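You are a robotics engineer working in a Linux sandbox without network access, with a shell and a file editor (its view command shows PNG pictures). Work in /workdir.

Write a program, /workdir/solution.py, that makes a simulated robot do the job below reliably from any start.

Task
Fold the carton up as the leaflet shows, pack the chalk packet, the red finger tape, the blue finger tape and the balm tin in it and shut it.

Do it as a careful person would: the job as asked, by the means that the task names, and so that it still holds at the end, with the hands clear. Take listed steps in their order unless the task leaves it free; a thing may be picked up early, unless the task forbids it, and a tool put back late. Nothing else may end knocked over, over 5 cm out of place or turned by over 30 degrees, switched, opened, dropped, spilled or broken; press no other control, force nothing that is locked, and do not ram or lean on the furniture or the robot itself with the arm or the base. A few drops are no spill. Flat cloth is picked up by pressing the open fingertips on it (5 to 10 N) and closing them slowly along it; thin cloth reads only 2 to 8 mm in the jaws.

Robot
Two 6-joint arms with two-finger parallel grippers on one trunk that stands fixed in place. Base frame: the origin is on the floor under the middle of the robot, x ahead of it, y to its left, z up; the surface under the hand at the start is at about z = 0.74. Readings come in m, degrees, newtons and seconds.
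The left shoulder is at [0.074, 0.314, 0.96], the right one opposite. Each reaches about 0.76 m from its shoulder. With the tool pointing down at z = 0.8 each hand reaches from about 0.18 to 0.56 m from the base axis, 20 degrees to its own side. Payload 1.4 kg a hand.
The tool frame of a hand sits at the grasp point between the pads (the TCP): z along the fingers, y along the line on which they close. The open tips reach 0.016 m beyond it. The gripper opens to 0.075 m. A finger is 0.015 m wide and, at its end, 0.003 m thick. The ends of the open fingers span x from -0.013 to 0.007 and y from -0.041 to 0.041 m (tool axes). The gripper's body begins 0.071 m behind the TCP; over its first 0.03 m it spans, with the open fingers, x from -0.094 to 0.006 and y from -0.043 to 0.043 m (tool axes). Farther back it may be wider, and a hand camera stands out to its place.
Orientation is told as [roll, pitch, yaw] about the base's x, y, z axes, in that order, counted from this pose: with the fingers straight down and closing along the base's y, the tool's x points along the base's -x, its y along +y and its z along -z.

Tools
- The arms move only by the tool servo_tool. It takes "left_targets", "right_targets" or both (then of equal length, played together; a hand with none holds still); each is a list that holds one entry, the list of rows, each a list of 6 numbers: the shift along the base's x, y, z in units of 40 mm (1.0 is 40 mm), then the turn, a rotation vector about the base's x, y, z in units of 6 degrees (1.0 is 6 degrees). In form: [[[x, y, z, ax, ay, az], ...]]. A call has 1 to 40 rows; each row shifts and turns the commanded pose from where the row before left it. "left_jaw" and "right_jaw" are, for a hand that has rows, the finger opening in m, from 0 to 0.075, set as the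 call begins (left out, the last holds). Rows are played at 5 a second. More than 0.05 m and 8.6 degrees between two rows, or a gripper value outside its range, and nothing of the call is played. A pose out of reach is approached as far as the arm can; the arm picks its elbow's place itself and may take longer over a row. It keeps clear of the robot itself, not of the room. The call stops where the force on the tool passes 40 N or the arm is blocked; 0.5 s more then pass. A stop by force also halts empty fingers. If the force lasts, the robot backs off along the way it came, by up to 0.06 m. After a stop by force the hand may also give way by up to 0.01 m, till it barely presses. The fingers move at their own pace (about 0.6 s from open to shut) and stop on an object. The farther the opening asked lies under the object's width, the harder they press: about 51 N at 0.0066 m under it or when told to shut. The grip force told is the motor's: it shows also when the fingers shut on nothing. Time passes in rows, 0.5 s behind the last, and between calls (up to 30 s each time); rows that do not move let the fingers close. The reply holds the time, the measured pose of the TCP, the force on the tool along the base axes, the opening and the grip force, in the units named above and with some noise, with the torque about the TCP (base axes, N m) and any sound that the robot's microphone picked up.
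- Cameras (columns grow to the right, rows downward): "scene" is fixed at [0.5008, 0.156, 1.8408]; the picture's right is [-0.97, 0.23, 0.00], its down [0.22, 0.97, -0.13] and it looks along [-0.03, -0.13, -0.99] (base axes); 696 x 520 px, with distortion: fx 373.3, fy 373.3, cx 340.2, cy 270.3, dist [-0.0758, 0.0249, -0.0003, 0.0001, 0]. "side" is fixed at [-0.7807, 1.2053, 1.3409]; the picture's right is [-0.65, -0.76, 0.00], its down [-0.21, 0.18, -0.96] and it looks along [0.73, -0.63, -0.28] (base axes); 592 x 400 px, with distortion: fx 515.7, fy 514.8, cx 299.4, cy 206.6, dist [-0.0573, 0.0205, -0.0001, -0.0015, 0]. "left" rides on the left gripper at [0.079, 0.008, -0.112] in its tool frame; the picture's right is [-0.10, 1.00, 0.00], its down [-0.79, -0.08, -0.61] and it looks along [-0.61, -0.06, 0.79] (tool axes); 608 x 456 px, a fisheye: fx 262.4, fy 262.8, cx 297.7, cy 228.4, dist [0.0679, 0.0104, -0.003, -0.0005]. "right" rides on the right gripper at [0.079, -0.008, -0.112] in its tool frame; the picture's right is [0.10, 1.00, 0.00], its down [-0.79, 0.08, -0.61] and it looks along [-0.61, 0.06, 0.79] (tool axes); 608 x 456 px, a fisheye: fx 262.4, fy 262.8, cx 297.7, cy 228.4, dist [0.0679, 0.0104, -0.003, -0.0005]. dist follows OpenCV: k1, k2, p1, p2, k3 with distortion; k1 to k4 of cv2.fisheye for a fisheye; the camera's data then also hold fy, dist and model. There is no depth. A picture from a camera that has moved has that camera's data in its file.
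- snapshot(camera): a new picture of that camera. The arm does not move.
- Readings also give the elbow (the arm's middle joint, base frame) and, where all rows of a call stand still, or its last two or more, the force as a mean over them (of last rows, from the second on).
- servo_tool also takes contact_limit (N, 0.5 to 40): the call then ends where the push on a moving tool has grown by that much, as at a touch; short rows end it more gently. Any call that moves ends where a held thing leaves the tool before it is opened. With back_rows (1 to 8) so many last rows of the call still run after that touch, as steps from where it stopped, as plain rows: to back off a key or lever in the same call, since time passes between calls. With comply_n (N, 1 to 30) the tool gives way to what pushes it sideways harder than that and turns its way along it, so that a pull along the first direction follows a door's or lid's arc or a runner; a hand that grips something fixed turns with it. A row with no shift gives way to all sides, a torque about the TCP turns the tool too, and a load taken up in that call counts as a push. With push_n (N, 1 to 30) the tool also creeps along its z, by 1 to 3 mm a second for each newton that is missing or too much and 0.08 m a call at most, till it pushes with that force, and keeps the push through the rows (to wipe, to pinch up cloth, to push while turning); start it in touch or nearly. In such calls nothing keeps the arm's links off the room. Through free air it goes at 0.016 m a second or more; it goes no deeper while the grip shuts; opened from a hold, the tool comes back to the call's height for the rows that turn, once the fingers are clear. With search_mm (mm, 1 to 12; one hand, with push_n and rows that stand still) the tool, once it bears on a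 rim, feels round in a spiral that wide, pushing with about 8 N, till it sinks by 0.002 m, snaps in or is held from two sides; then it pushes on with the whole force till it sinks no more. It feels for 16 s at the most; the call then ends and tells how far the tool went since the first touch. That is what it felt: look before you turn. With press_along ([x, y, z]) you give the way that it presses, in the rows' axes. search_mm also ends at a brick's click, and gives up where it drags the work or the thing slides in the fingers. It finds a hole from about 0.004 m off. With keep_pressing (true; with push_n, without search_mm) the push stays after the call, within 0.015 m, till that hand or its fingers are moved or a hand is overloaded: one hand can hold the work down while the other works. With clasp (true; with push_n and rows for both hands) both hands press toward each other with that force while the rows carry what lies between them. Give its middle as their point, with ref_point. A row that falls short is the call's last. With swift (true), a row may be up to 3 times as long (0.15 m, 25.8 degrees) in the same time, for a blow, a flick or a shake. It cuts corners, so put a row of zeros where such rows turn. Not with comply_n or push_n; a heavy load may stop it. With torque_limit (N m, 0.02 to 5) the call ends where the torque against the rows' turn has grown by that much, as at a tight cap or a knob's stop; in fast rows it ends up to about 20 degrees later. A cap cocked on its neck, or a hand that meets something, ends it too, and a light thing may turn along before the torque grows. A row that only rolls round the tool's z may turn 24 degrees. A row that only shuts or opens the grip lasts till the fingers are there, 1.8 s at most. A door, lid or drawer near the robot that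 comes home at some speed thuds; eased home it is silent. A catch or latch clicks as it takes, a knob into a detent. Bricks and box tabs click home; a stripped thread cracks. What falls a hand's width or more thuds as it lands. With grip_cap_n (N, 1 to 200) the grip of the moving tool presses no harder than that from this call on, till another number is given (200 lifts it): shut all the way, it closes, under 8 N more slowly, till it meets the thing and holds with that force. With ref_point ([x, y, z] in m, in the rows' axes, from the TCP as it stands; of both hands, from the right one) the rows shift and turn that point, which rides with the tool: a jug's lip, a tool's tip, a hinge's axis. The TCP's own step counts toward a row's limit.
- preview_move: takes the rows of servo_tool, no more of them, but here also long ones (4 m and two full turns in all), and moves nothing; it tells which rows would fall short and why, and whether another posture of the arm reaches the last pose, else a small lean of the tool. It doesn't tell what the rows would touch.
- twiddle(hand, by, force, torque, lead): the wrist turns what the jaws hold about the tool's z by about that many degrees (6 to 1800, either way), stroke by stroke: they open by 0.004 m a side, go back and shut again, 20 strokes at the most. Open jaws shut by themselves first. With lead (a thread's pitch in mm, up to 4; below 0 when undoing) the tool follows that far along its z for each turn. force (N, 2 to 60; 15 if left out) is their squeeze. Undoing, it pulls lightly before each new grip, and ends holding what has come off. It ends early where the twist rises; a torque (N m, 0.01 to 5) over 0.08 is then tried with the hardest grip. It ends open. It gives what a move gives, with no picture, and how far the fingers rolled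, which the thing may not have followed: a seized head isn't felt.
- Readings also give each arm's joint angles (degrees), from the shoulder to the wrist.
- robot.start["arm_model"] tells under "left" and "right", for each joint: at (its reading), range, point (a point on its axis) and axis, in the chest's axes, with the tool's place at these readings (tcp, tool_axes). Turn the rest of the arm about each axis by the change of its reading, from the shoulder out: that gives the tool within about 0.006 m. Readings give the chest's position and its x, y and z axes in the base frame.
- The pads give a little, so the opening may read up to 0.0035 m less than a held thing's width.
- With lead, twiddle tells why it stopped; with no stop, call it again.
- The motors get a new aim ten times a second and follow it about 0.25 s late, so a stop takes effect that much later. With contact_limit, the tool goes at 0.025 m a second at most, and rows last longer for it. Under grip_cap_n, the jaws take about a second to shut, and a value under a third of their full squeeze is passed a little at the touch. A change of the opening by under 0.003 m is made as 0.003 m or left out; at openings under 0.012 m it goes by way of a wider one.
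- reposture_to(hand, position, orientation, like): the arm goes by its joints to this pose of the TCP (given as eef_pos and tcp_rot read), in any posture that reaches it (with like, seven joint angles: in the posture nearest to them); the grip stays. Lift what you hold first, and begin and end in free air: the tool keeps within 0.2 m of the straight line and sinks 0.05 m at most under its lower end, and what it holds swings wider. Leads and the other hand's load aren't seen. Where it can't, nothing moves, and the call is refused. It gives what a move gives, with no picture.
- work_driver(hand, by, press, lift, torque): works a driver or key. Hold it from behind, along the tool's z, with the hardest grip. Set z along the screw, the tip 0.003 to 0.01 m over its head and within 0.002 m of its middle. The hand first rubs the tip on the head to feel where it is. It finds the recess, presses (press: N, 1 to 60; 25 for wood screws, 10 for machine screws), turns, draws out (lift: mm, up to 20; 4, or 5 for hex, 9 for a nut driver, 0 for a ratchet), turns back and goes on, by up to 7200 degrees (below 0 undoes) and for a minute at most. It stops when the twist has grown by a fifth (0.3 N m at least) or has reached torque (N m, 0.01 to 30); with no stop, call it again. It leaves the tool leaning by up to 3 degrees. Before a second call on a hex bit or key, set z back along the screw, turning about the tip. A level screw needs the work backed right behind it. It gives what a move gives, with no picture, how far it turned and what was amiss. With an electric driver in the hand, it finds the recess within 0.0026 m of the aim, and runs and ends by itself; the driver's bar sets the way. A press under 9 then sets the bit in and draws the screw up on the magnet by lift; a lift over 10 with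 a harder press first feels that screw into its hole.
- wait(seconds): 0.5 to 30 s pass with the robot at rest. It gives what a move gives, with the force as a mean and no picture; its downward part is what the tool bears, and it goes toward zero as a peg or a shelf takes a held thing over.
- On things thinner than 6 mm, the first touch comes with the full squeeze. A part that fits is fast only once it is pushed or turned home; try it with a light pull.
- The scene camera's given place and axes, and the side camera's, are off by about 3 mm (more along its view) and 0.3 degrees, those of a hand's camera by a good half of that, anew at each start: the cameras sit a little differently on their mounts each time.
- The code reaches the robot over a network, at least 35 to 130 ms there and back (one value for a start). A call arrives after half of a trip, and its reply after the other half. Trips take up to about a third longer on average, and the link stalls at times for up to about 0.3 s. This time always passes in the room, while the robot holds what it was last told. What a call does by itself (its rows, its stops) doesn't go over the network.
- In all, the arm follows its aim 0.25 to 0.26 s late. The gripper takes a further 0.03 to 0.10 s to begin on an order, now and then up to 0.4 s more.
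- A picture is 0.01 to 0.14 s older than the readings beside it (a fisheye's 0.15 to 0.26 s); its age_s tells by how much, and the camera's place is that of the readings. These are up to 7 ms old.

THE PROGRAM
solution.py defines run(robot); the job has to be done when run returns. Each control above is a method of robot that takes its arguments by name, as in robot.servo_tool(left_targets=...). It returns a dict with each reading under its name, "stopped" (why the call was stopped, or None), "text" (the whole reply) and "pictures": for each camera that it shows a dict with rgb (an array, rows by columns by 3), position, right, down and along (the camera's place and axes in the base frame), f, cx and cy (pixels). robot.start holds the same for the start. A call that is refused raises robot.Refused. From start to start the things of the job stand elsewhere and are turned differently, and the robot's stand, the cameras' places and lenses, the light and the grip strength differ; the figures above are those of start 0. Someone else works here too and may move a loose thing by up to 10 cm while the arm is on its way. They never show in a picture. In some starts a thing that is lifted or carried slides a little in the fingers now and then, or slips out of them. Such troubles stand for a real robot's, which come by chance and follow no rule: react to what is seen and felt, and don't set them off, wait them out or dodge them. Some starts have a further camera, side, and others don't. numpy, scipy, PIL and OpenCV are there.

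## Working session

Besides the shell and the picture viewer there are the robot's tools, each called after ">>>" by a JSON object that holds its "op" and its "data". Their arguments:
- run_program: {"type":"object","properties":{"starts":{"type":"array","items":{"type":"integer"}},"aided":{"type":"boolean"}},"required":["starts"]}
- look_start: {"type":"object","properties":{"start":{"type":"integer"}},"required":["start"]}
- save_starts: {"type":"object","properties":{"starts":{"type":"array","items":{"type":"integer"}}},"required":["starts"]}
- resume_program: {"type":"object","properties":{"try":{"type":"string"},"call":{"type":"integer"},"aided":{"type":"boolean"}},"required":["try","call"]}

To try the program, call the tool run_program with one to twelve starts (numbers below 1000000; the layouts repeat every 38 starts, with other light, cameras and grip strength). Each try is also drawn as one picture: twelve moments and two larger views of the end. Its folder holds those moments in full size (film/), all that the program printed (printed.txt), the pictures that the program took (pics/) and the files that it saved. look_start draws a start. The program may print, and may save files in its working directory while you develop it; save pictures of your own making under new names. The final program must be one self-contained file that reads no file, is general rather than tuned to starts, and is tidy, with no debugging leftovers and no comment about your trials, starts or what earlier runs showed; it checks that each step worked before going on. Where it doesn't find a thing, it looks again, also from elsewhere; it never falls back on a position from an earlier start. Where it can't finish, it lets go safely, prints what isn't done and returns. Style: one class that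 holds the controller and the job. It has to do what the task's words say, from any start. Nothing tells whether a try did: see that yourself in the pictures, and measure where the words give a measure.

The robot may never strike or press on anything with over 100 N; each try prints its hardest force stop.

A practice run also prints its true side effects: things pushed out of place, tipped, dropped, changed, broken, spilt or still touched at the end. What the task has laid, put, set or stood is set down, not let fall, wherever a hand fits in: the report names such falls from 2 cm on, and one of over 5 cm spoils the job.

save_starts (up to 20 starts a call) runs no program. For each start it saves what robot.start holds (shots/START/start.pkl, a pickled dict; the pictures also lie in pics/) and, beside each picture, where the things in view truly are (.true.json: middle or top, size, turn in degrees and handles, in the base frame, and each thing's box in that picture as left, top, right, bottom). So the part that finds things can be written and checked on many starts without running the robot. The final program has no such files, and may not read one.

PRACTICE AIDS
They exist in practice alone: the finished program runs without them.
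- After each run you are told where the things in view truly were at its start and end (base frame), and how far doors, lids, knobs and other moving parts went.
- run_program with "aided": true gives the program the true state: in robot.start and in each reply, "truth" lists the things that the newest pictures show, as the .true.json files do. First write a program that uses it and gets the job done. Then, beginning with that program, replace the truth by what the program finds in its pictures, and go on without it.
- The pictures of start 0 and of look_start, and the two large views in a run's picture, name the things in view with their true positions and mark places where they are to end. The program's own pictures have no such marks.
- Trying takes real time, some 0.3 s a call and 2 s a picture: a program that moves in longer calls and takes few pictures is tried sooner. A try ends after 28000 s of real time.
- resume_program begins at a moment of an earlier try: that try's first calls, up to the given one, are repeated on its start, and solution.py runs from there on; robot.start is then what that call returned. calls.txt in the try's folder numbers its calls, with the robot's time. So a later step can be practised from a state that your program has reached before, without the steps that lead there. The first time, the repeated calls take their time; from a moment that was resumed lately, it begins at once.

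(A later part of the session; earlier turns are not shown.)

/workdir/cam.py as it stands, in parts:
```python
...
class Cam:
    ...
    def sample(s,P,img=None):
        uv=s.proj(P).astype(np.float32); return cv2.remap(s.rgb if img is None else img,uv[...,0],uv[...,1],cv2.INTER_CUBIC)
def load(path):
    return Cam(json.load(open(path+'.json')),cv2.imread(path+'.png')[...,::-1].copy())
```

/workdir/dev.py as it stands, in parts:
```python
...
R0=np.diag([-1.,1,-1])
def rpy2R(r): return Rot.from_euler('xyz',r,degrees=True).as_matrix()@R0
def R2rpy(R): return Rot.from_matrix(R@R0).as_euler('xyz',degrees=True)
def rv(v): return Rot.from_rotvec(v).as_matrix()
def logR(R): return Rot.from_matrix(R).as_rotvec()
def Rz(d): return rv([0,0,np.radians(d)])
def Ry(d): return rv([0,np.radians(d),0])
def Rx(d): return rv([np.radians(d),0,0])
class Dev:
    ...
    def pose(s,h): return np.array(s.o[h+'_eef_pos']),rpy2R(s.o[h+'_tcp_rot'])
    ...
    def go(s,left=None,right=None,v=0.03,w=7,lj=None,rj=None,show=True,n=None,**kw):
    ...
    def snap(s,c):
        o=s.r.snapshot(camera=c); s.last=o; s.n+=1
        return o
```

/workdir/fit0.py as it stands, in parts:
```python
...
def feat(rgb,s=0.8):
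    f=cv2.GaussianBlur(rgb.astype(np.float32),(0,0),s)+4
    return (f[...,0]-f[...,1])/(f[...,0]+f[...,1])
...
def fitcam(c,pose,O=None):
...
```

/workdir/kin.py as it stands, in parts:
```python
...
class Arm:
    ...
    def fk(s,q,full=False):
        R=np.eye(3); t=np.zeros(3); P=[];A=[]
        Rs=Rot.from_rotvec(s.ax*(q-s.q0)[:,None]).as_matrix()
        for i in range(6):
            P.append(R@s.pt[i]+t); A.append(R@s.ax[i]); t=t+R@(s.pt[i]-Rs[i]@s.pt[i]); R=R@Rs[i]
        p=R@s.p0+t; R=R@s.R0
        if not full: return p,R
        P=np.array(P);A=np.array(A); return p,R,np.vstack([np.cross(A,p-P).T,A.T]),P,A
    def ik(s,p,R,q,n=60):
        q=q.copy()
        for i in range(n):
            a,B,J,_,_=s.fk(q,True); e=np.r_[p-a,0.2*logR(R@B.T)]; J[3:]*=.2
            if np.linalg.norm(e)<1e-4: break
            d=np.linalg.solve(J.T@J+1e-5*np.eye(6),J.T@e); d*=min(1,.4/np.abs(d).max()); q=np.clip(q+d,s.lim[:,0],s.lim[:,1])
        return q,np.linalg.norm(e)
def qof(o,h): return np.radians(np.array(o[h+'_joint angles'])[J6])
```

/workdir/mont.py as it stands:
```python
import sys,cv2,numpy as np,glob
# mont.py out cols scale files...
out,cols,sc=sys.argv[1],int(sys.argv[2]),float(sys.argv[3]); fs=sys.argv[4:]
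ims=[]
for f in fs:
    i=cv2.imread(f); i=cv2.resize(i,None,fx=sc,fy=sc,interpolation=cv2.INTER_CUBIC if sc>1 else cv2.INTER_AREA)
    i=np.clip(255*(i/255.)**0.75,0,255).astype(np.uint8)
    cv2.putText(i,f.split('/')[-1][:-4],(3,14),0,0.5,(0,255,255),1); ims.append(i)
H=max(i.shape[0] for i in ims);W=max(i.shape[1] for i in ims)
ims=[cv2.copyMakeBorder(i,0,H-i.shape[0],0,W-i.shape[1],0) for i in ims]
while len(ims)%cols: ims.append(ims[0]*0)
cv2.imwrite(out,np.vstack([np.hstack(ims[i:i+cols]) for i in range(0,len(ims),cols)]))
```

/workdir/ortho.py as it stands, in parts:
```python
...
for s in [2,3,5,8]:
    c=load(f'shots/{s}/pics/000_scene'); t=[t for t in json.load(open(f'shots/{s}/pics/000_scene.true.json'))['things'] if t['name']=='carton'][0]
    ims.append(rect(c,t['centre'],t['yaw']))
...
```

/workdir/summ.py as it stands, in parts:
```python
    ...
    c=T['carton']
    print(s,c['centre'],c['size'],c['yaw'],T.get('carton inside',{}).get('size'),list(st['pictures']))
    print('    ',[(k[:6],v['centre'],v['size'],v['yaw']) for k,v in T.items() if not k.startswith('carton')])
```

```bash
cd /workdir; cut -c1-250 runs/004_start23/printed.txt | sed -n 22,30p; cat > a1.py <<'E'
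from kin import *
from fit0 import *
import sys
for s in (23,24):
    D=pickle.load(open(f'runs/004_start{s}/cal.pkl','rb')); c=D['c']; pose=[*c['centre'][:2],np.radians(c['yaw'])]; out=[]
    for L in D['log']:
        h=L['h']; o=L['o']; arm=Arm(D['start'],h); q=qof(o,h); p,R=arm.fk(q); pr=np.array(o[h+'_eef_pos']); Rr=rpy2R(o[h+'_tcp_rot'])
        cam=Cam(L['pic']); p0,Rc=cam.p,cam.R; r=fitcam(cam,pose); dR=cam.R@Rc.T; pt=cam.p+dR@(pr-p0)
        out.append(dict(h=h,q=q,pr=pr,Rr=Rr,pt=pt,Rt=dR@Rr,n=r['n'],rms=r['rms'],F=o[h+'_wrist_force'],T=o[h+'_torque'],cmd=L['cmd'],mount=(Rr.T@(p0-pr),Rr.T@Rc)))
        if s==23: print(h[0],np.degrees(q).round(0),'fk',round(np.linalg.norm(p-pr)*1e3,1),r['n'],round(r['rms'],2),'dp',((pt-pr)*1e3).round(1),'dr',np.degrees(logR(dR)).round(1))
    pickle.dump(dict(out=out,start=D['start']),open(f'cal{s}.pkl','wb'))
E
python3 a1.py; python3 mont.py m1.png 2 1 runs/004_start23/film/11*.png runs/004_start23/pics/000_side.png
```

```text
left t 64.7 p [0.3636 0.0775 0.8718] err mm [ 1.8  1.6 -0.8] deg [1.7 0.7 2.2] F [1.6, -0.9, 0.0] w 0.0749 None
left t 67.2 p [ 0.2839 -0.0383  0.8293] err mm [-1.7 13.1  0.9] deg [ 2.2 -1.  -1. ] F [-2.2, 2.7, 0.2] w 0.0749 None
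left t 71.5 p [0.4227 0.059  0.8843] err mm [-0.8 -3.9  5.2] deg [-1.  -0.6 -1.3] F [-4.0, 2.1, 0.6] w 0.0749 None
left t 77.8 p [0.3871 0.0075 0.8101] err mm [ 8.8 -0.6  2.4] deg [-0.2 -0.5  3.3] F [2.7, -1.0, -0.1] w 0.0749 None
left t 82.8 p [0.2542 0.3973 0.9478] err mm [ 4.2 -2.7 -2.2] deg [-0.1 -1.6 -1.4] F [-2.5, -1.5, -0.8] w 0.0749 None
right t 86.7 p [0.3522 0.0657 0.8344] err mm [3.2 0.7 4.9] deg [ 0.8 -1.9  1.2] F [-3.3, -2.8, -0.1] w 0.0749 None
right t 89.4 p [0.3776 0.0408 0.835 ] err mm [-44.8  52.5   5.5] deg [ 19.2  -3.3 -64.9] F [-0.9, -1.9, 0.0] w 0.0749 None
right t 92.8 p [0.2528 0.0307 0.814 ] err mm [-45.3  44.2  -9.2] deg [-10.7   3.9 -67. ] F [2.4, 5.2, -0.6] w 0.0749 None
right t 95.1 p [0.3133 0.089  0.8438] err mm [-54.7  42.3  -8.4] deg [ 10.   32.  -56.1] F [3.0, 4.4, 0.9] w 0.0749 None
l [ 32.  41.  88.  58.  80. -18.] fk 0.4 180 0.39 dp [ 6.5  6.4 -2.1] dr [1.3 1.3 1.7]
l [ 48.  24. 114.   1. 108.  12.] fk 0.7 179 0.27 dp [  8.8  12.9 -10.4] dr [2.3 1.7 0.7]
l [ 34.  19. 120.  24.  66. -27.] fk 0.5 211 0.28 dp [ 5.1  7.1 -5.4] dr [1.5 2.3 1.1]
l [ 46.  15. 122.  14.  84.  89.] fk 0.5 253 0.31 dp [  7.1  12.2 -13.5] dr [2.5 1.6 1.2]
l [ 20.  27. 113.  15.  64.  80.] fk 0.5 147 0.28 dp [ 1.5  5.  -8.2] dr [1.1 2.2 1.1]
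l [49. 46. 65. 66. 96. 80.] fk 0.2 233 0.3 dp [ 7.3 12.4 -6.7] dr [2.3 1.2 1.2]
l [ 50.   4. 147. -12.  96.  68.] fk 0.6 252 0.26 dp [  7.3  11.5 -13.7] dr [2.5 1.4 0.8]
l [44. 32. 85. 45. 90. 47.] fk 0.6 215 0.29 dp [ 6.9 11.7 -8.5] dr [2.  1.5 0.8]
l [ 30.  26. 105.  53.  72.  46.] fk 0.2 259 0.28 dp [ 3.7  5.4 -4.2] dr [1.5 1.6 1.3]
l [ 67.  54.  54.  70. 110. -32.] fk 0.3 194 0.35 dp [15.2 10.5 -7.1] dr [3.  1.  1.4]
l [ 40.  43.  74.  74.  71. -12.] fk 0.2 171 0.34 dp [ 7.7  5.2 -5. ] dr [1.9 1.3 1.2]
l [ 39.  20. 125.  -8.  98.  82.] fk 0.7 117 0.25 dp [  4.5  12.4 -14.1] dr [2.  1.5 0.7]
l [ 45.  20. 117.  17. 112. -45.] fk 0.1 236 0.36 dp [ 6.4  8.7 -7.7] dr [1.9 1.9 1.1]
l [ 48.  30.  93.  20.  84. -36.] fk 0.6 184 0.33 dp [  9.7  10.8 -11.3] dr [2.3 1.5 1.1]
l [ 55.  29. 101.  45.  99.  -8.] fk 0.3 145 0.36 dp [ 8.8  7.8 -7.2] dr [2.9 0.6 1.6]
l [ 44.  23. 104.  29.  96. -54.] fk 0.3 204 0.29 dp [ 5.7  7.1 -9.3] dr [1.9 2.  0.9]
l [ 33.  37. 102.   2.  70.  44.] fk 0.4 151 0.28 dp [-0.1  9.3 -5.6] dr [2.9 2.  2.1]
l [ 53.  42.  80.  36. 101.  -4.] fk 0.4 200 0.31 dp [11.4 12.7 -8.6] dr [2.3 1.5 1.1]
l [ 38.  15. 114.  28.  88. -24.] fk 0.6 252 0.32 dp [ 4.9  6.9 -7.5] dr [1.7 1.9 1. ]
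l [ 51.  25. 111.  17.  77.   9.] fk 0.4 181 0.27 dp [10.3 12.9 -9.2] dr [2.7 1.4 1.4]
l [30. 36. 78. 61. 95. 79.] fk 0.2 198 0.31 dp [ 1.4  6.5 -4.5] dr [1.5 2.  1.1]
l [ 41.  32. 105.  24.  73. -74.] fk 0.6 192 0.36 dp [ 6.6  8.2 -7.9] dr [2.1 2.1 1.2]
r [46. 50. 66. 60. 89. 64.] fk 0.4 238 0.29 dp [ 0.7 -5.8 -2.9] dr [-0.1  0.6  1.6]
r [46. 72. 25. 87. 95. 26.] fk 0.5 203 0.27 dp [ 1.9 -4.  -3. ] dr [0.4 0.9 1.3]
r [ 60.  59.  59.  78.  86. -20.] fk 0.4 146 0.34 dp [ 2.  -3.  -5.5] dr [-0.   0.5  1. ]
r [ 58.  46.  71.  49.  88. -16.] fk 0.2 150 0.28 dp [-1.5 -3.3 -5. ] dr [-0.7  0.3  2. ]
r [ 55.  29. 112.   1.  70.  87.] fk 0.5 182 0.29 dp [ 0.6 -5.6 -6.5] dr [-0.6 -0.5  1.7]
r [ 40.  34. 130. -18.  56. 107.] fk 0.5 173 0.31 dp [-0.7 -4.8 -2.4] dr [ 0.  -0.5  1.8]
r [ 55.  35.  96.  41. 115. 109.] fk 0.1 239 0.31 dp [-0.2 -6.4 -4.1] dr [-0.6  1.3  1.6]
r [29. 39. 83. 46. 55. 32.] fk 0.3 179 0.27 dp [-0.6 -3.  -2. ] dr [ 0.6 -0.3  1.6]
r [ 55.  33. 113.   3.  85.  68.] fk 0.8 205 0.28 dp [-0.4 -5.3 -5.2] dr [-0.8 -0.1  2. ]
r [ 38.  18. 127.  11.  54.  35.] fk 0.3 228 0.31 dp [ 0.3 -2.9 -2.4] dr [ 0.2 -0.4  1.6]
r [ 42.  30. 123. -18.  70. 116.] fk 0.6 209 0.31 dp [-0.2 -5.2 -3.8] dr [-0.6 -0.4  1.8]
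r [59. 52. 60. 61. 71. 41.] fk 0.4 181 0.29 dp [ 0.8 -4.9 -6.2] dr [-0.  -0.2  1.3]
r [65. 32. 93. 60. 99. -5.] fk 0.5 197 0.3 dp [ 1.9 -4.4 -4.5] dr [-0.4  1.   1.2]
r [ 63.  18. 126.  17. 106. 117.] fk 0.6 173 0.22 dp [ 0.5 -6.1 -5.4] dr [-1.   0.8  1.8]
r [ 59.  14. 135.   7. 101.  90.] fk 0.5 122 0.54 dp [-63.8  22.7 -13. ] dr [-3.6 -5.2 -7.2]
r [ 51.   2. 140.  14.  96. 117.] fk 0.8 168 0.27 dp [-1.9 -3.5 -4.4] dr [-0.7  0.1  2. ]
r [ 53.   2. 139.  16.  96. 117.] fk 0.8 168 0.26 dp [-0.6 -4.4 -4. ] dr [-0.5  0.2  1.8]
r [17. 45. 95. 50. 52. 40.] fk 0.4 289 0.32 dp [ 1.9 -1.   0.1] dr [ 1.  -0.8  1.1]
r [ 46.   7. 138.  15.  83. 102.] fk 0.3 160 0.27 dp [-0.7 -5.  -2.3] dr [-0.1  0.5  2. ]
r [ 37.  40. 143. -64.  76. 103.] fk 0.7 100 0.3 dp [-9.6 -4.3  0.6] dr [-2.  -0.7  0.3]
r [ 40.  71.  39.  87.  53. -38.] fk 0.5 139 0.31 dp [ 2.1 -0.6 -2.4] dr [ 0.9 -0.6  0.5]
r [ 57.  32. 106.  15. 100. -22.] fk 0.4 167 0.3 dp [ 1.2 -3.1 -5.3] dr [-1.2  0.3  1.5]
```

View /workdir/m1.png

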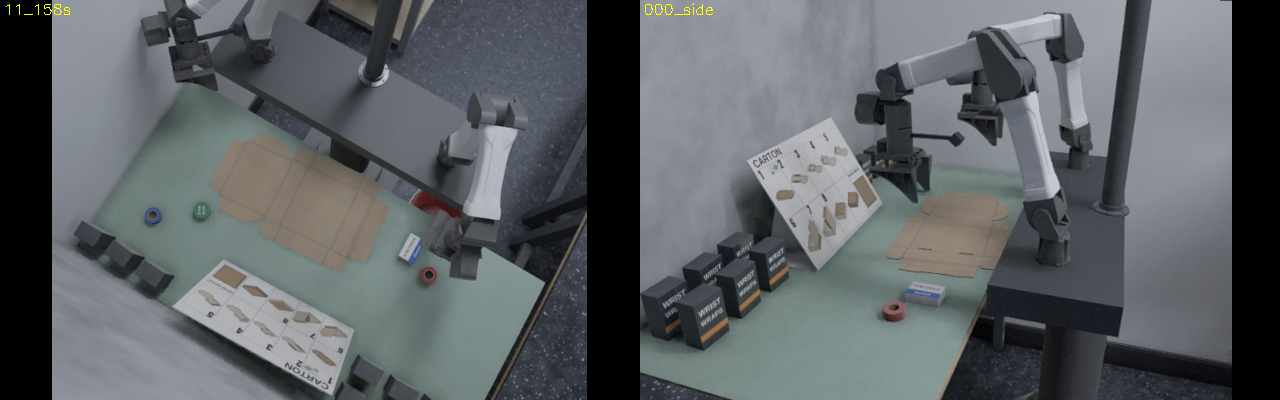

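```bash
cd /workdir; cat > a2.py <<'E'
from kin import *
from scipy.optimize import least_squares
def grav(arm,q):
    p,R,J,P,A=arm.fk(q,True)
    coms=[(1,(P[1]+P[2])/2,1.3),(2,(P[2]+P[3])/2,1.0),(3,(P[3]+P[4])/2,.45),(4,P[4],.4),(5,p+R@[-.044,0,-.1],.7)]
    return np.array([sum(A[j]@np.cross(c-P[j],[0,0,-9.81*m]) for i,c,m in coms if i>=j) for j in range(6)])
for s in (23,24):
    D=pickle.load(open(f'cal{s}.pkl','rb'))
    for h in('left','right'):
        arm=Arm(D['start'],h); S=[x for x in D['out'] if x['h']==h and x['rms']<.42 and x['n']>110]
        G=np.array([grav(arm,x['q']) for x in S])
        for x in S:
            qc,e=arm.ik(*x['cmd'],x['q']); x['dq']=qc-x['q']
        print(s,h,len(S),'cmd-q rms deg',np.degrees(np.sqrt(np.median([x['dq']**2 for x in S],0))).round(2),'max',np.degrees(np.percentile([abs(x['dq']) for x in S],90,axis=0)).round(2))
        for mode in(0,1,2):
            def res(z,raw=False):
                r=[]
                for x,g in zip(S,G):
                    dq=z[:6]+(z[6:10,None].T@np.eye(6)[1:5])[0]*g*(mode>0)
                    a,A=arm.fk(x['q']); b,B=arm.fk(x['q']+dq)
                    if mode>1: b=b+B@z[10:13]; B=B@rv(z[13:16])
                    r.append(np.r_[(x['pt']-x['pr']-(b-a))*1e3,np.degrees(logR(x['Rt']@x['Rr'].T@A@B.T))*4])
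                if raw: return np.array(r)
                return np.r_[np.ravel(r),z[6:10]*10,z[10:13]*500,z[13:]*300]
            z=least_squares(res,np.zeros(16),loss='soft_l1').x; r=res(z,True)
            print('  ',mode,'off',np.degrees(z[:6]).round(2),'c',np.degrees(z[6:10]).round(2),(z[10:13]*1e3).round(1),np.degrees(z[13:]).round(2),'rms',np.sqrt((r**2).mean(0)).round(2))
        print('   G range',G.min(0).round(2),G.max(0).round(2))
E
python3 a2.py
```

```text
23 left 22 cmd-q rms deg [0.24 1.18 0.86 0.87 0.72 0.53] max [0.48 1.63 1.55 1.41 1.1  0.67]
   0 off [-1.46  2.21 -1.97  2.4   0.2  -0.44] c [0. 0. 0. 0.] [0. 0. 0.] [0. 0. 0.] rms [3.02 3.1  2.5  1.41 1.41 1.44]
   1 off [-1.46  3.08 -2.78  1.92  0.22 -0.43] c [-0.1   0.16  0.62 -0.37] [0. 0. 0.] [0. 0. 0.] rms [2.76 2.81 2.01 1.78 1.06 1.47]
   2 off [-1.32  2.67 -2.93  2.01  0.22 -0.27] c [-0.08  0.23  0.69 -0.11] [-1.2  2.1  1.3] [ 0.02 -0.13 -0.01] rms [2.22 2.67 2.19 1.78 0.93 1.42]
   G range [ 0.    5.14  4.52 -0.03 -0.15 -0.  ] [ 0.   12.05  5.84  1.14  0.18  0.  ]
23 right 20 cmd-q rms deg [ 3.24 11.73 27.11 26.94 13.18 61.62] max [ 8.42 27.36 42.38 42.23 20.66 69.17]
   0 off [-0.57  0.32  0.36 -0.06 -0.69 -2.15] c [0. 0. 0. 0.] [0. 0. 0.] [0. 0. 0.] rms [1.44 1.2  1.23 0.96 1.39 1.19]
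   1 off [-0.55  0.31 -0.44 -0.24 -0.65 -2.15] c [ 0.    0.16  0.43 -0.35] [0. 0. 0.] [0. 0. 0.] rms [1.19 1.2  1.13 1.11 1.15 1.17]
   2 off [-0.58 -0.43  0.11 -0.34 -0.68 -2.19] c [0.03 0.12 0.61 0.16] [-0.8  0.7  2. ] [ 0.15  0.18 -0.  ] rms [1.02 0.89 1.13 0.84 1.   1.04]
   G range [ 0.    5.07  3.38 -0.17 -0.19 -0.  ] [ 0.   13.04  5.52  1.16  0.28  0.  ]
numpy/_core/fromnumeric.py:3860: RuntimeWarning: Mean of empty slice.
  return _methods._mean(a, axis=axis, dtype=dtype,
numpy/_core/_methods.py:144: RuntimeWarning: invalid value encountered in scalar divide
  ret = ret.dtype.type(ret / rcount)
Traceback (most recent call last):
  File "/workdir/a2.py", line 14, in <module>
    print(s,h,len(S),'cmd-q rms deg',np.degrees(np.sqrt(np.median([x['dq']**2 for x in S],0))).round(2),'max',np.degrees(np.percentile([abs(x['dq']) for x in S],90,axis=0)).round(2))
                                                                                                                         ~~~~~~~~~~~~~^^^^^^^^^^^^^^^^^^^^^^^^^^^^^^^^^^^^^
IndexError: index -1 is out of bounds for axis 0 with size 0
```

```bash
cd /workdir; cat > a3.py <<'E'
from kin import *
from fit0 import *
import fit0
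exec(open('a2.py').read().split('for s in')[0])
D=pickle.load(open(f'cal23.pkl','rb'))
for h in ['left']:
    arm=Arm(D['start'],h); prev=None
    for x in D['out']:
        if x['h']!=h: continue
        a,A=arm.fk(x['q']); qt,e=arm.ik(x['pt']-x['pr']+a,x['Rt']@x['Rr'].T@A,x['q'])
        qc,e=arm.ik(*x['cmd'],x['q'])
        print(np.degrees(qt-x['q']).round(1),'mv',np.sign(x['q']-prev).astype(int) if prev is not None else '','G',grav(arm,x['q'])[1:5].round(1),'cmd-q',np.degrees(qc-x['q']).round(1)); prev=x['q']
# colour stats over starts
for s in range(0,38,1):
    o=[]
    for cn in['scene','left','right']:
        c=load(f'shots/{s}/pics/000_{cn}'); f=c.rgb.reshape(-1,3).astype(float); f=f[f.sum(1)>60]; 
        F=feat(c.rgb,1.5)[c.rgb.sum(2)>120]; o.append(np.percentile(F,[3,50,97]).round(2))
    if s%3==0: print(s,*o)
E
python3 a3.py
```

```text
[-1.3  2.3 -3.   2.4  0.4  0.4] mv  G [10.1  4.7  0.1  0.1] cmd-q [ 0.2  1.2 -1.2  1.  -0.7 -0.6]
[-2.   1.9 -1.5  2.  -0.6 -1.3] mv [ 1 -1  1 -1  1  1] G [ 8.7  5.3  1.1 -0.1] cmd-q [ 0.1 -0.9  0.8 -1.4  0.8  0.4]
[-1.5  2.5 -2.5  2.9 -0.1 -0.4] mv [-1 -1  1  1 -1 -1] G [7.5 4.8 0.6 0.2] cmd-q [-0.5  0.6 -1.2  1.1 -0.8 -0.8]
[-1.8  2.  -0.7  1.7  0.2 -0.8] mv [ 1 -1  1 -1  1  1] G [7.3 5.1 0.9 0. ] cmd-q [ 0.4 -1.3 -0.1  1.   0.7  0.6]
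[-0.6  1.6 -1.3  2.   0.5  0.4] mv [-1  1 -1  1 -1 -1] G [8.7 4.9 0.8 0.2] cmd-q [-0.5  1.1 -1.4  1.2 -1.  -0.8]
[-1.5  1.9 -1.9  2.5  0.6 -0.3] mv [ 1  1 -1  1  1  1] G [11.3  5.4  0.3 -0. ] cmd-q [-0.1  1.7 -1.6  0.8  0.5  0.3]
[-2.3  2.6 -0.7  0.8 -0.4 -1.5] mv [ 1 -1  1 -1  1 -1] G [ 5.1  4.5  1.1 -0. ] cmd-q [-0.2 -1.1  0.5 -0.5 -0.5 -0.5]
[-1.6  1.9 -1.5  2.1  0.2 -0.8] mv [-1  1 -1  1 -1 -1] G [10.   5.6  0.7  0. ] cmd-q [-0.4  1.6 -2.2  1.5 -0.6 -0.7]
[-1.   1.8 -1.5  1.6  0.5  0.4] mv [-1 -1  1  1 -1 -1] G [8.3 4.7 0.2 0.1] cmd-q [-0.  -0.9  0.   0.7 -0.8 -0.4]
[-2.1  3.9 -5.2  4.2  0.3 -0.7] mv [ 1  1 -1  1  1 -1] G [12.   5.4  0.3 -0.2] cmd-q [ 0.4  1.6  0.  -0.7  1.2 -0.6]
[-1.2  2.9 -3.3  2.5  0.6  0.2] mv [-1 -1  1  1 -1  1] G [10.5  4.9 -0.   0.1] cmd-q [-0.1 -1.3  0.5  0.6 -0.9  0.3]
[-1.6  1.7 -0.4  0.9 -0.1 -1.1] mv [-1 -1  1 -1  1  1] G [ 7.9  5.   1.1 -0. ] cmd-q [ 0.3 -0.1  0.4 -1.   0.4  0.3]
[-1.6  2.4 -2.2  2.2 -0.2 -0.5] mv [ 1 -1 -1  1  1 -1] G [ 8.   5.1  0.8 -0.1] cmd-q [ 0.5 -0.8  0.6 -0.8  1.2 -0.5]
[-1.5  2.4 -2.3  2.7  0.1 -0.6] mv [ 1  1 -1  1 -1  1] G [10.   5.8  1.   0. ] cmd-q [ 0.3  1.7 -1.2  0.5 -0.7  0.3]
[-1.4  3.  -2.5  2.2  1.1  0.1] mv [ 1 -1  1  1  1  1] G [ 8.9  4.9  0.4 -0.1] cmd-q [ 0.2 -0.1  0.5  0.6  0.7  0.3]
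[-1.3  2.7 -2.5  2.5 -0.2 -0.3] mv [-1 -1  1 -1 -1 -1] G [ 8.8  5.5  0.8 -0. ] cmd-q [-0.2 -0.7  0.5 -1.2 -0.6 -0.6]
[-0.3  0.1 -0.9  3.8  2.2  0.7] mv [-1  1 -1 -1 -1  1] G [10.2  5.2  1.1  0.1] cmd-q [-0.5  1.4  1.  -1.3 -1.   0.3]
[-1.9  2.5 -2.7  2.8 -0.1 -0.9] mv [ 1  1 -1  1  1 -1] G [11.1  5.6  0.8 -0.1] cmd-q [ 0.2  1.5 -1.1  0.7  0.8 -0.6]
[-1.2  2.6 -2.1  2.1  0.  -0.3] mv [-1 -1  1 -1 -1 -1] G [7.5 5.4 0.8 0. ] cmd-q [-0.  -1.4  1.6 -1.7 -0.7 -0.6]
[-2.1  2.1 -1.7  2.8  0.3 -0.9] mv [ 1  1 -1 -1 -1  1] G [8.6 5.1 0.8 0.1] cmd-q [ 0.1  1.4 -1.1 -0.9 -1.1  0.2]
[-0.7  2.1 -2.5  2.9  0.4  0.4] mv [-1  1 -1  1  1  1] G [10.2  5.3  0.4 -0. ] cmd-q [-0.2  0.8 -0.3  0.4  0.6  0.6]
[-1.3  2.8 -3.4  3.7  0.2 -0.2] mv [ 1 -1  1 -1 -1 -1] G [9.3 4.9 0.7 0.1] cmd-q [ 0.4 -0.5  0.9  0.6 -0.6 -0.7]
0 [-0.08 -0.01  0.06] [-0.1  -0.04  0.04] [-0.11 -0.04  0.04]
3 [-0.08 -0.01  0.06] [-0.11 -0.04  0.04] [-0.07 -0.    0.08]
6 [-0.06  0.    0.07] [-0.07  0.    0.07] [-0.07 -0.    0.07]
9 [-0.13 -0.07  0.01] [-0.1  -0.03  0.04] [-0.11 -0.04  0.03]
12 [-0.1  -0.03  0.05] [-0.11 -0.04  0.03] [-0.07 -0.    0.07]
15 [-0.1  -0.04  0.03] [-0.08 -0.02  0.06] [-0.08 -0.01  0.06]
18 [-0.1  -0.03  0.04] [-0.09 -0.02  0.06] [-0.11 -0.03  0.05]
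21 [-0.08 -0.01  0.07] [-0.09 -0.02  0.06] [-0.1  -0.03  0.05]
24 [-0.11 -0.04  0.04] [-0.12 -0.05  0.02] [-0.1  -0.02  0.05]
27 [-0.08 -0.01  0.07] [-0.15 -0.08 -0.  ] [-0.08 -0.01  0.07]
30 [-0.09 -0.02  0.05] [-0.1  -0.03  0.04] [-0.08 -0.01  0.06]
33 [-0.07 -0.01  0.07] [-0.08 -0.02  0.07] [-0.07  0.    0.07]
36 [-0.08 -0.01  0.06] [-0.08 -0.02  0.06] [-0.08 -0.02  0.05]
```

```bash
cd /workdir; cat > lay.py <<'E'
from cam import *
res=0.004; xs=np.arange(1.05,-0.05,-res); ys=np.arange(0.75,-0.75,-res); Y,X=np.meshgrid(ys,xs); ims=[]
for s in range(38):
    c=load(f'shots/{s}/pics/000_scene'); i=c.sample(np.stack([X,Y,X*0+.74],-1))[...,::-1].copy(); i=(255*(i/255)**.7).astype(np.uint8)
    px=lambda x,y:(int((0.75-y)/res),int((1.05-x)/res))
    for y in(.3,-.3): cv2.circle(i,px(.06,y),5,(0,0,255),-1)
    for x in(.2,.4,.6): cv2.drawMarker(i,px(x,0),(255,0,0),0,6)
    cv2.putText(i,str(s),(3,18),0,.7,(0,255,255),2); ims.append(i)
ims+=[ims[0]*0]*2
cv2.imwrite('m1.png',np.vstack([np.hstack(ims[i:i+5]) for i in range(0,20,5)]))
cv2.imwrite('m2.png',np.vstack([np.hstack(ims[i:i+5]) for i in range(20,40,5)]))
E
python3 lay.py
```

```text
(no output)
```

View /workdir/m1.png

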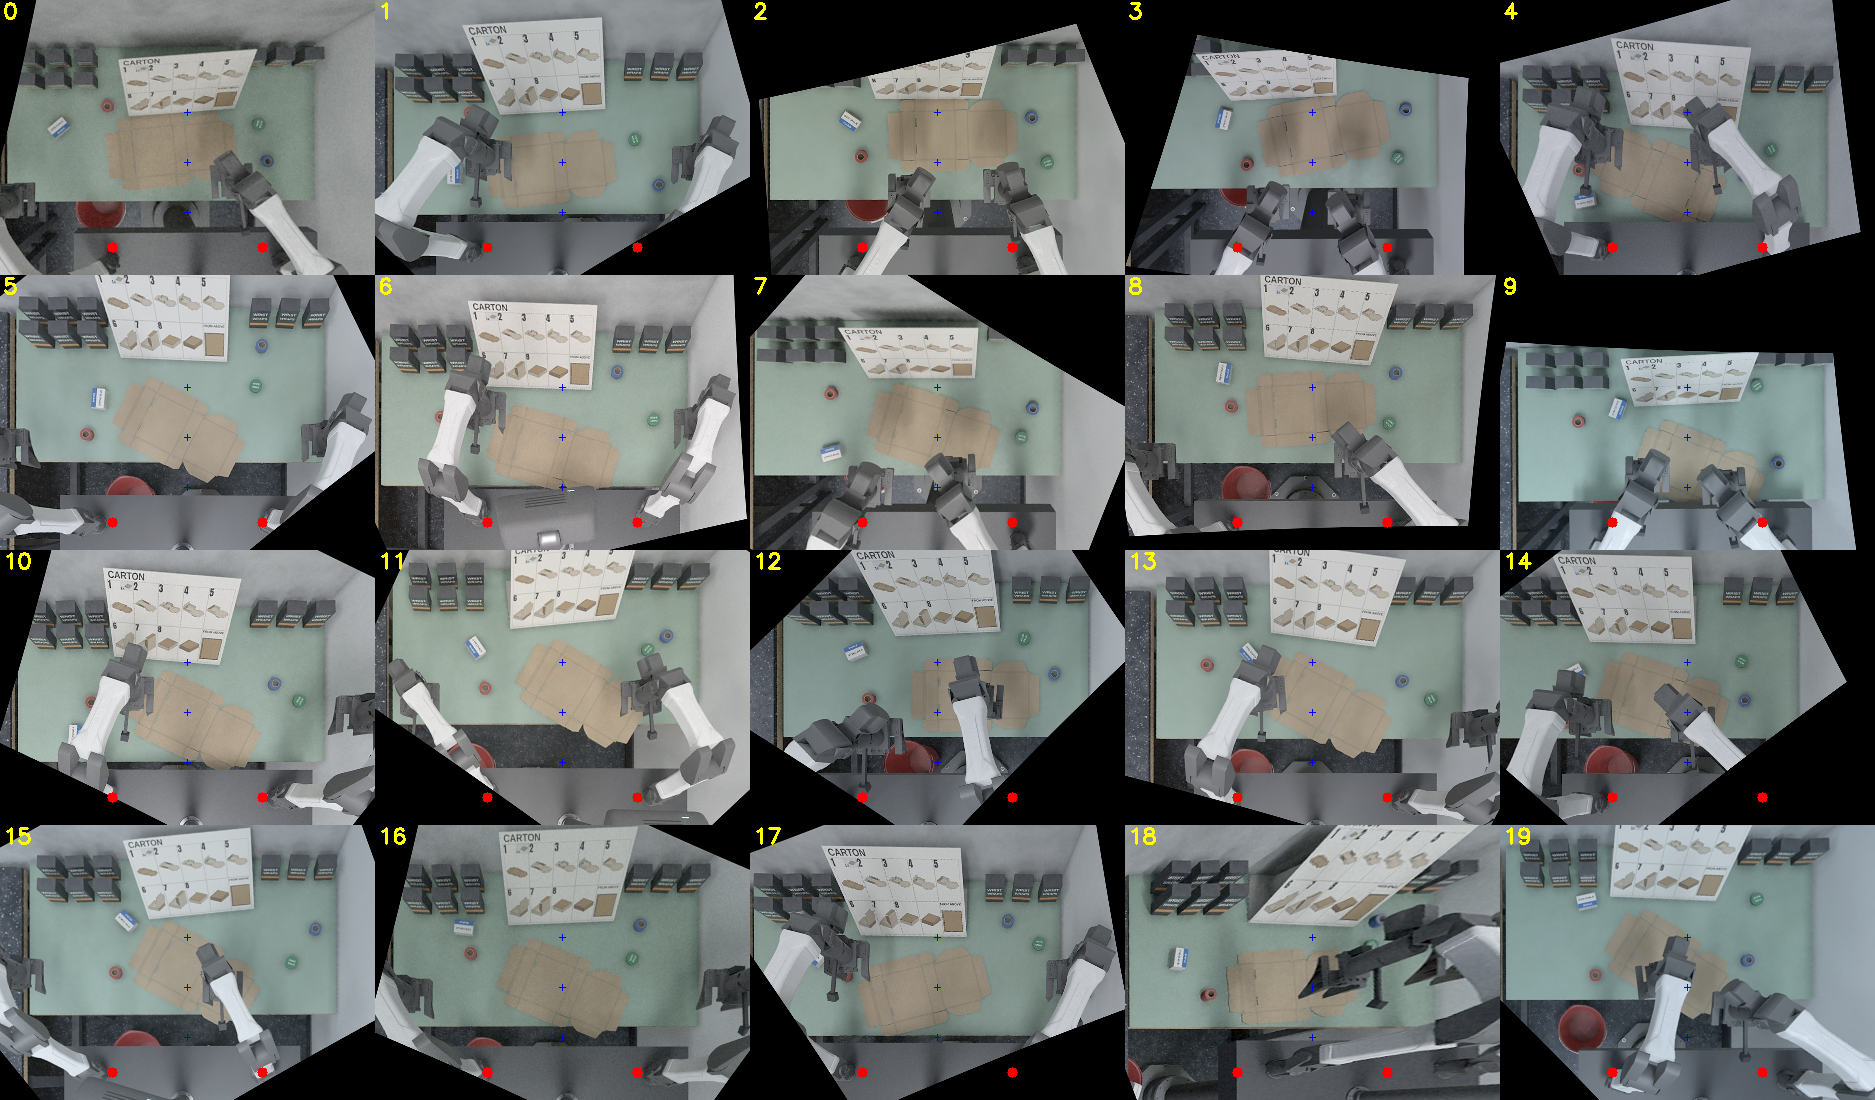

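View /workdir/m2.png

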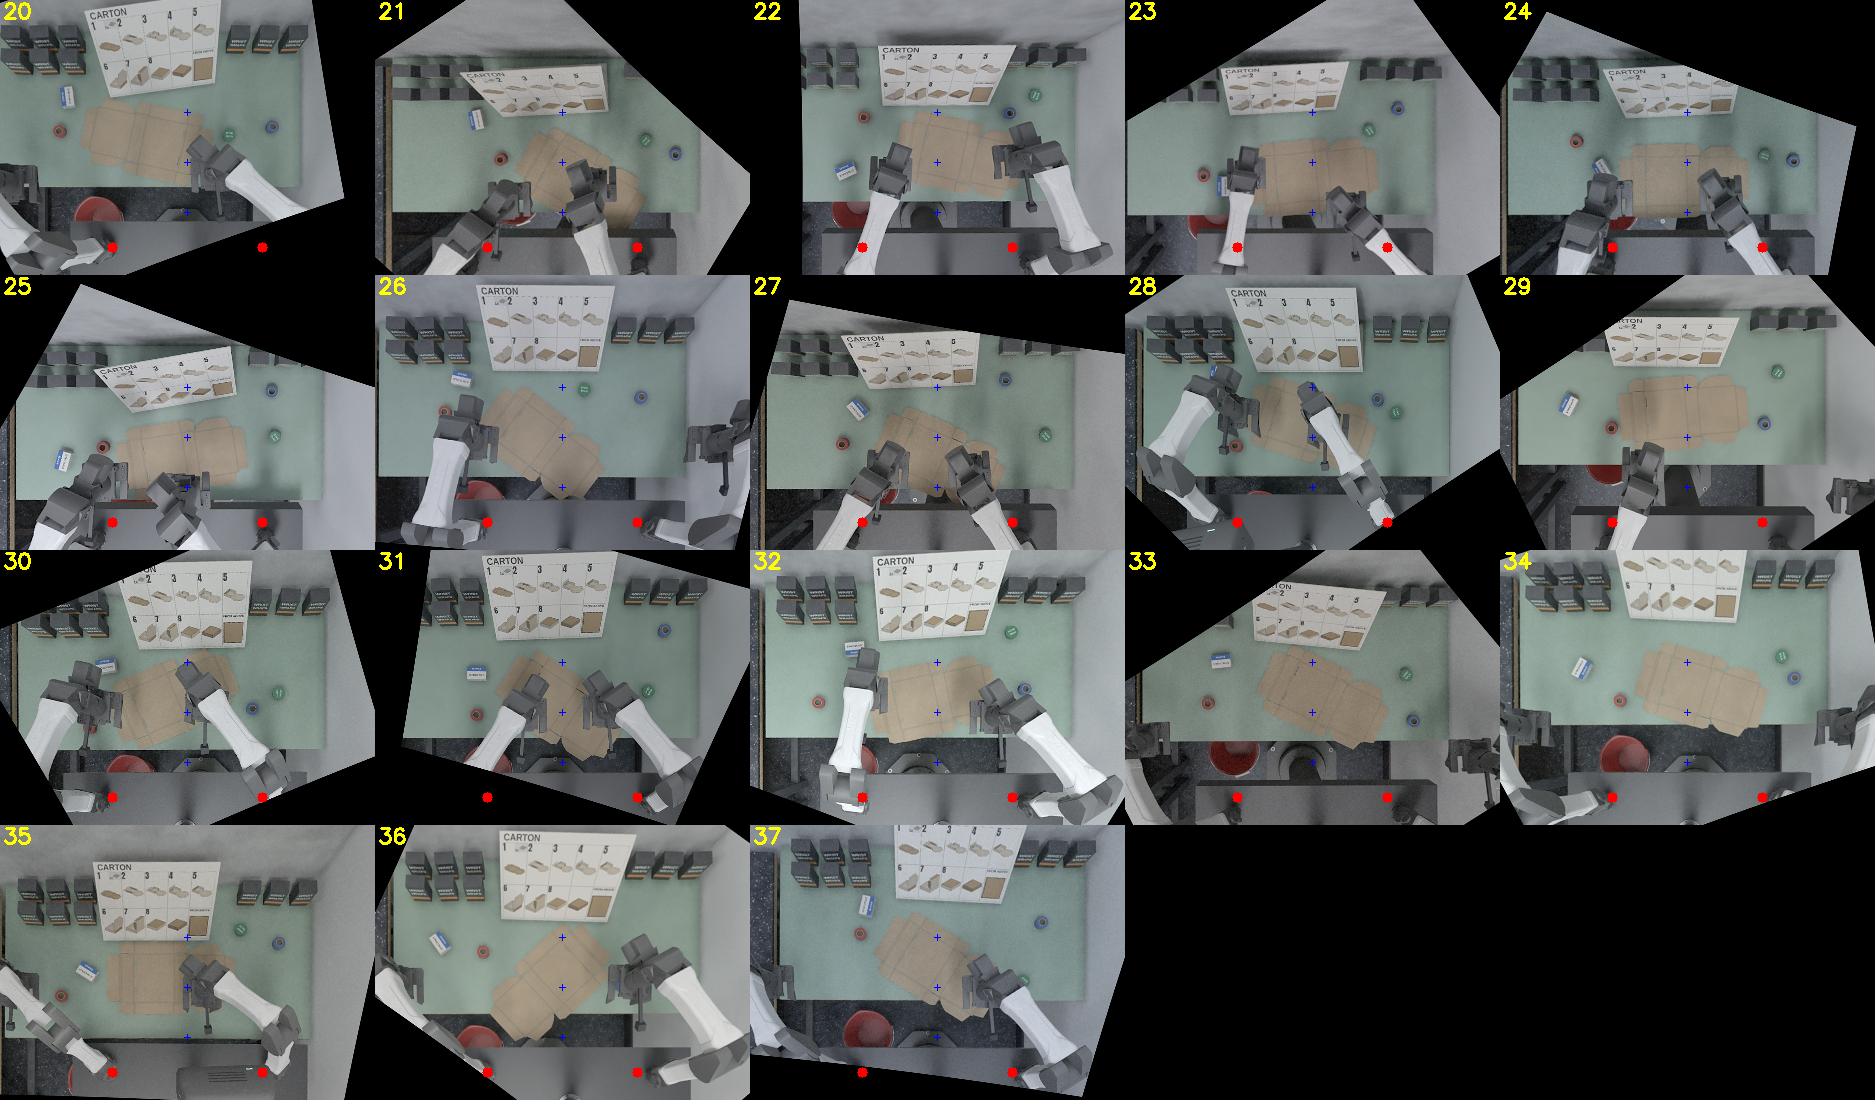

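```bash
cd /workdir
cat > a4.py <<'E'
from kin import *
X=[];Y=[]
for s in(23,24):
    D=pickle.load(open(f'runs/004_start{s}/cal.pkl','rb')); arm=Arm(D['start'],'left')
    for L in D['log'][:22]:
        o=L['o']; q=qof(o,'left'); qc,e=arm.ik(*L['cmd'],q); p,R,J,_,_=arm.fk(q,True)
        if np.abs(qc-q).max()>.1: continue
        X.append(qc-q); Y.append(J.T@np.r_[o['left_wrist_force'],o['left_torque']])
X=np.array(X);Y=np.array(Y); print(len(X))
for j in range(6):
    k=np.polyfit(X[:,j],Y[:,j],1); print(j,k,np.std(Y[:,j]-np.polyval(k,X[:,j])),np.abs(Y[:,j]).max())
D=pickle.load(open(f'runs/004_start23/cal.pkl','rb'))
print(D['log'][23]['o']['text'][:200], D['log'][23]['o']['stopped'])
E
python3 a4.py
cat > solution.py <<'E'
import sys; sys.path.insert(0,'/workdir')
from kin import *
def run(robot):
    d=Dev(robot); f=open('log.txt','w'); so=sys.stdout; sys.stdout=f
    def extra(o): print({k:v for k,v in o.items() if not any(k.startswith(a) for a in('left_','right_','chest','truth','pictures','text','left joints','right joints'))})
    d.go(left=([0.30,0.30,0.95],R0),right=([0.30,-0.25,0.95],R0))
    extra(d.go(left=([0.30,0.30,0.95],Rz(150)@R0)))
    extra(d.go(left=([0.30,0.30,0.95],Rz(-20)@R0)))
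    extra(robot.reposture_to(hand='left',position=[0.30,0.30,0.9],orientation=[0,0,0])); d.cmd['left']=(np.array([.3,.3,.9]),R0)
    extra(d.go(left=([0.30,0.30,0.90],R0)))
    # step response
    for dz in(.002,.004,.008,.012,.016,.012,.008,0,-.008,-.012): d.go(left=([0.30,0.30,0.90+dz],R0))
    # touch
    d.go(left=([0.33,0.06,0.80],R0),lj=0)
    extra(d.go(left=([0.33,0.06,0.74],R0),v=.004,contact_limit=3))
    d.cmd['left']=d.pose('left')
    for k in range(8): extra(d.go(left=(d.cmd['left'][0]-[0,0,.004*(k>0)],None)))
    d.snap('left')
    d.go(left=([0.33,0.06,0.80],R0))
    # how close may the hands come
    d.go(left=([0.36,0.2,0.80],Rz(-40)@R0),right=([0.36,0.0,0.80],Rz(40)@R0),rj=0)
    for name,Rl,Rr in[('yaw40',Rz(-40)@R0,Rz(40)@R0),('yaw0',R0,R0),('yaw90 tilt20',Rz(-90)@Ry(-20)@R0,Rz(90)@Ry(-20)@R0),('yaw60 tilt30',Rz(-60)@Ry(-30)@R0,Rz(60)@Ry(-30)@R0),('roll25',Rx(-25)@R0,Rx(25)@R0)]:
        for h,y,R in(('left',.22,Rl),('right',-.02,Rr)):
            d.o=robot.reposture_to(hand=h,position=[.36,y,.82],orientation=list(R2rpy(R))); d.cmd[h]=(np.array([.36,y,.82]),R)
        print(name,robot.preview_move(left_targets=[[[0,-.25,0,0,0,0]]*24])['text'][:260])
    f.close(); sys.stdout=so
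E
```

```text
44
0 [-39.0355   0.1139] 0.3523091805946198 1.0253245903668664
1 [10.6733 -0.0544] 0.378004319695899 0.9335786711183707
2 [-56.7569  -0.0163] 0.5177983860916651 1.8183843173243643
3 [18.337   0.1569] 0.7214577391619296 1.4372036750607995
4 [ 3.6656 -0.0158] 0.15131635343110775 0.4871748305814135
5 [-2.6204 -0.0226] 0.09868315674226022 0.29565287344431346
time: 90.4
left_eef_pos: [0.2503, 0.3982, 0.9485]
left_tcp_rot: [-0.3, -0.6, -0.7]
left_wrist_force: [-2.0, -1.7, -2.2]
left_mean force: [-2.41, -1.72, -1.42]
left_torque: [0.01, -0.05, -0.04]
left_wi None
```

>>> {"op": "run_program", "data": {"starts": [23]}}

```text
start 23: the program ran to its end; ended at 47 s after 43 calls; force stops 0; side effects: none; picture: runs/005_start23/film.png
truly, at the start (base frame, m): carton middle [0.348, 0.058, 0.741], turned -174.0 degrees; chalk packet middle [0.317, 0.348, 0.752], turned -179.0 degrees; carton inside top [0.348, 0.057, 0.743], turned -174.0 degrees; finger tape middle [0.357, 0.425, 0.75], turned -7.0 degrees; finger tape middle [0.62, -0.343, 0.75], turned 4.0 degrees; balm tin middle [0.534, -0.228, 0.75], turned 34.0 degrees; carton inner wall middle [0.332, 0.219, 0.741], turned to -0.0 degrees (shut 90.0, open 0.0); carton wall top middle [0.335, 0.192, 0.741], turned to -0.0 degrees (shut 90.0, open 0.0); carton front wall middle [0.338, 0.164, 0.741], turned to -0.0 degrees (shut 90.0, open 0.0); carton left front ear middle [0.458, 0.177, 0.741], turned to -0.0 degrees (shut 90.0, open 0.0); carton right back ear middle [0.238, -0.059, 0.741], turned to 0.0 degrees (shut 90.0, open 0.0); carton right front ear middle [0.217, 0.153, 0.741], turned to -0.0 degrees (shut 90.0, open 0.0); carton right lid wing middle [0.259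, -0.162, 0.741], turned to 0.0 degrees (shut 90.0, open 0.0); carton back wall middle [0.359, -0.047, 0.741], turned to -0.0 degrees (shut 90.0, open 0.0); carton right side middle [0.228, 0.046, 0.741], turned to 0.0 degrees (shut 90.0, open 0.0); carton lid middle [0.369, -0.148, 0.741], turned to 0.0 degrees (shut 90.0, open 0.0)
truly, at the end (base frame, m): carton middle [0.348, 0.058, 0.742], turned -174.0 degrees; chalk packet middle [0.317, 0.348, 0.752], turned -179.0 degrees; carton inside top [0.348, 0.057, 0.743], turned -174.0 degrees; finger tape middle [0.357, 0.425, 0.75], turned -7.0 degrees; finger tape middle [0.62, -0.343, 0.75], turned 4.0 degrees; balm tin middle [0.534, -0.228, 0.75], turned 34.0 degrees; carton back wall middle [0.359, -0.047, 0.742], turned to 0.0 degrees (shut 90.0, open 0.0); carton inner wall middle [0.332, 0.219, 0.741], turned to 0.0 degrees (shut 90.0, open 0.0); carton wall top middle [0.335, 0.192, 0.741], turned to 0.0 degrees (shut 90.0, open 0.0); carton front wall middle [0.338, 0.164, 0.741], turned to -0.0 degrees (shut 90.0, open 0.0); carton left front ear middle [0.458, 0.177, 0.742], turned to -0.0 degrees (shut 90.0, open 0.0); carton left back ear middle [0.479, -0.035, 0.742], turned to 0.0 degrees (shut 90.0, open 0.0); carton lid middle [0.369, -0.148, 0.742], turned to -0.0 degrees (shut 90.0, open 0.0); carton right back ear middle [0.238, -0.059, 0.742], turned to 0.0 degrees (shut 90.0, open 0.0); carton left side middle [0.469, 0.07, 0.742], turned to 0.0 degrees (shut 90.0, open 0.0); carton left lid wing middle [0.479, -0.14, 0.742], turned to 0.0 degrees (shut 90.0, open 0.0)
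truly, parts that move: carton inner wall turns from 90 (shut) to 0 (open) degrees: -0 at the start, -0 to -0 on the way, 0 at the end; carton wall top turns from 90 (shut) to 0 (open) degrees: -0 at the start, -0 to -0 on the way, 0 at the end; carton front wall turns from 90 (shut) to 0 (open) degrees: -0 at the start, -0 to -0 on the way, -0 at the end; carton left front ear turns from 90 (shut) to 0 (open) degrees: -0 at the start, -0 to -0 on the way, -0 at the end; carton right back ear turns from 90 (shut) to 0 (open) degrees: 0 at the start, 0 to 0 on the way, 0 at the end; carton right front ear turns from 90 (shut) to 0 (open) degrees: -0 at the start, -0 to -0 on the way, -0 at the end; carton right lid wing turns from 90 (shut) to 0 (open) degrees: 0 at the start, 0 to 0 on the way, 0 at the end; carton back wall turns from 90 (shut) to 0 (open) degrees: -0 at the start, -0 to -0 on the way, 0 at the end
```

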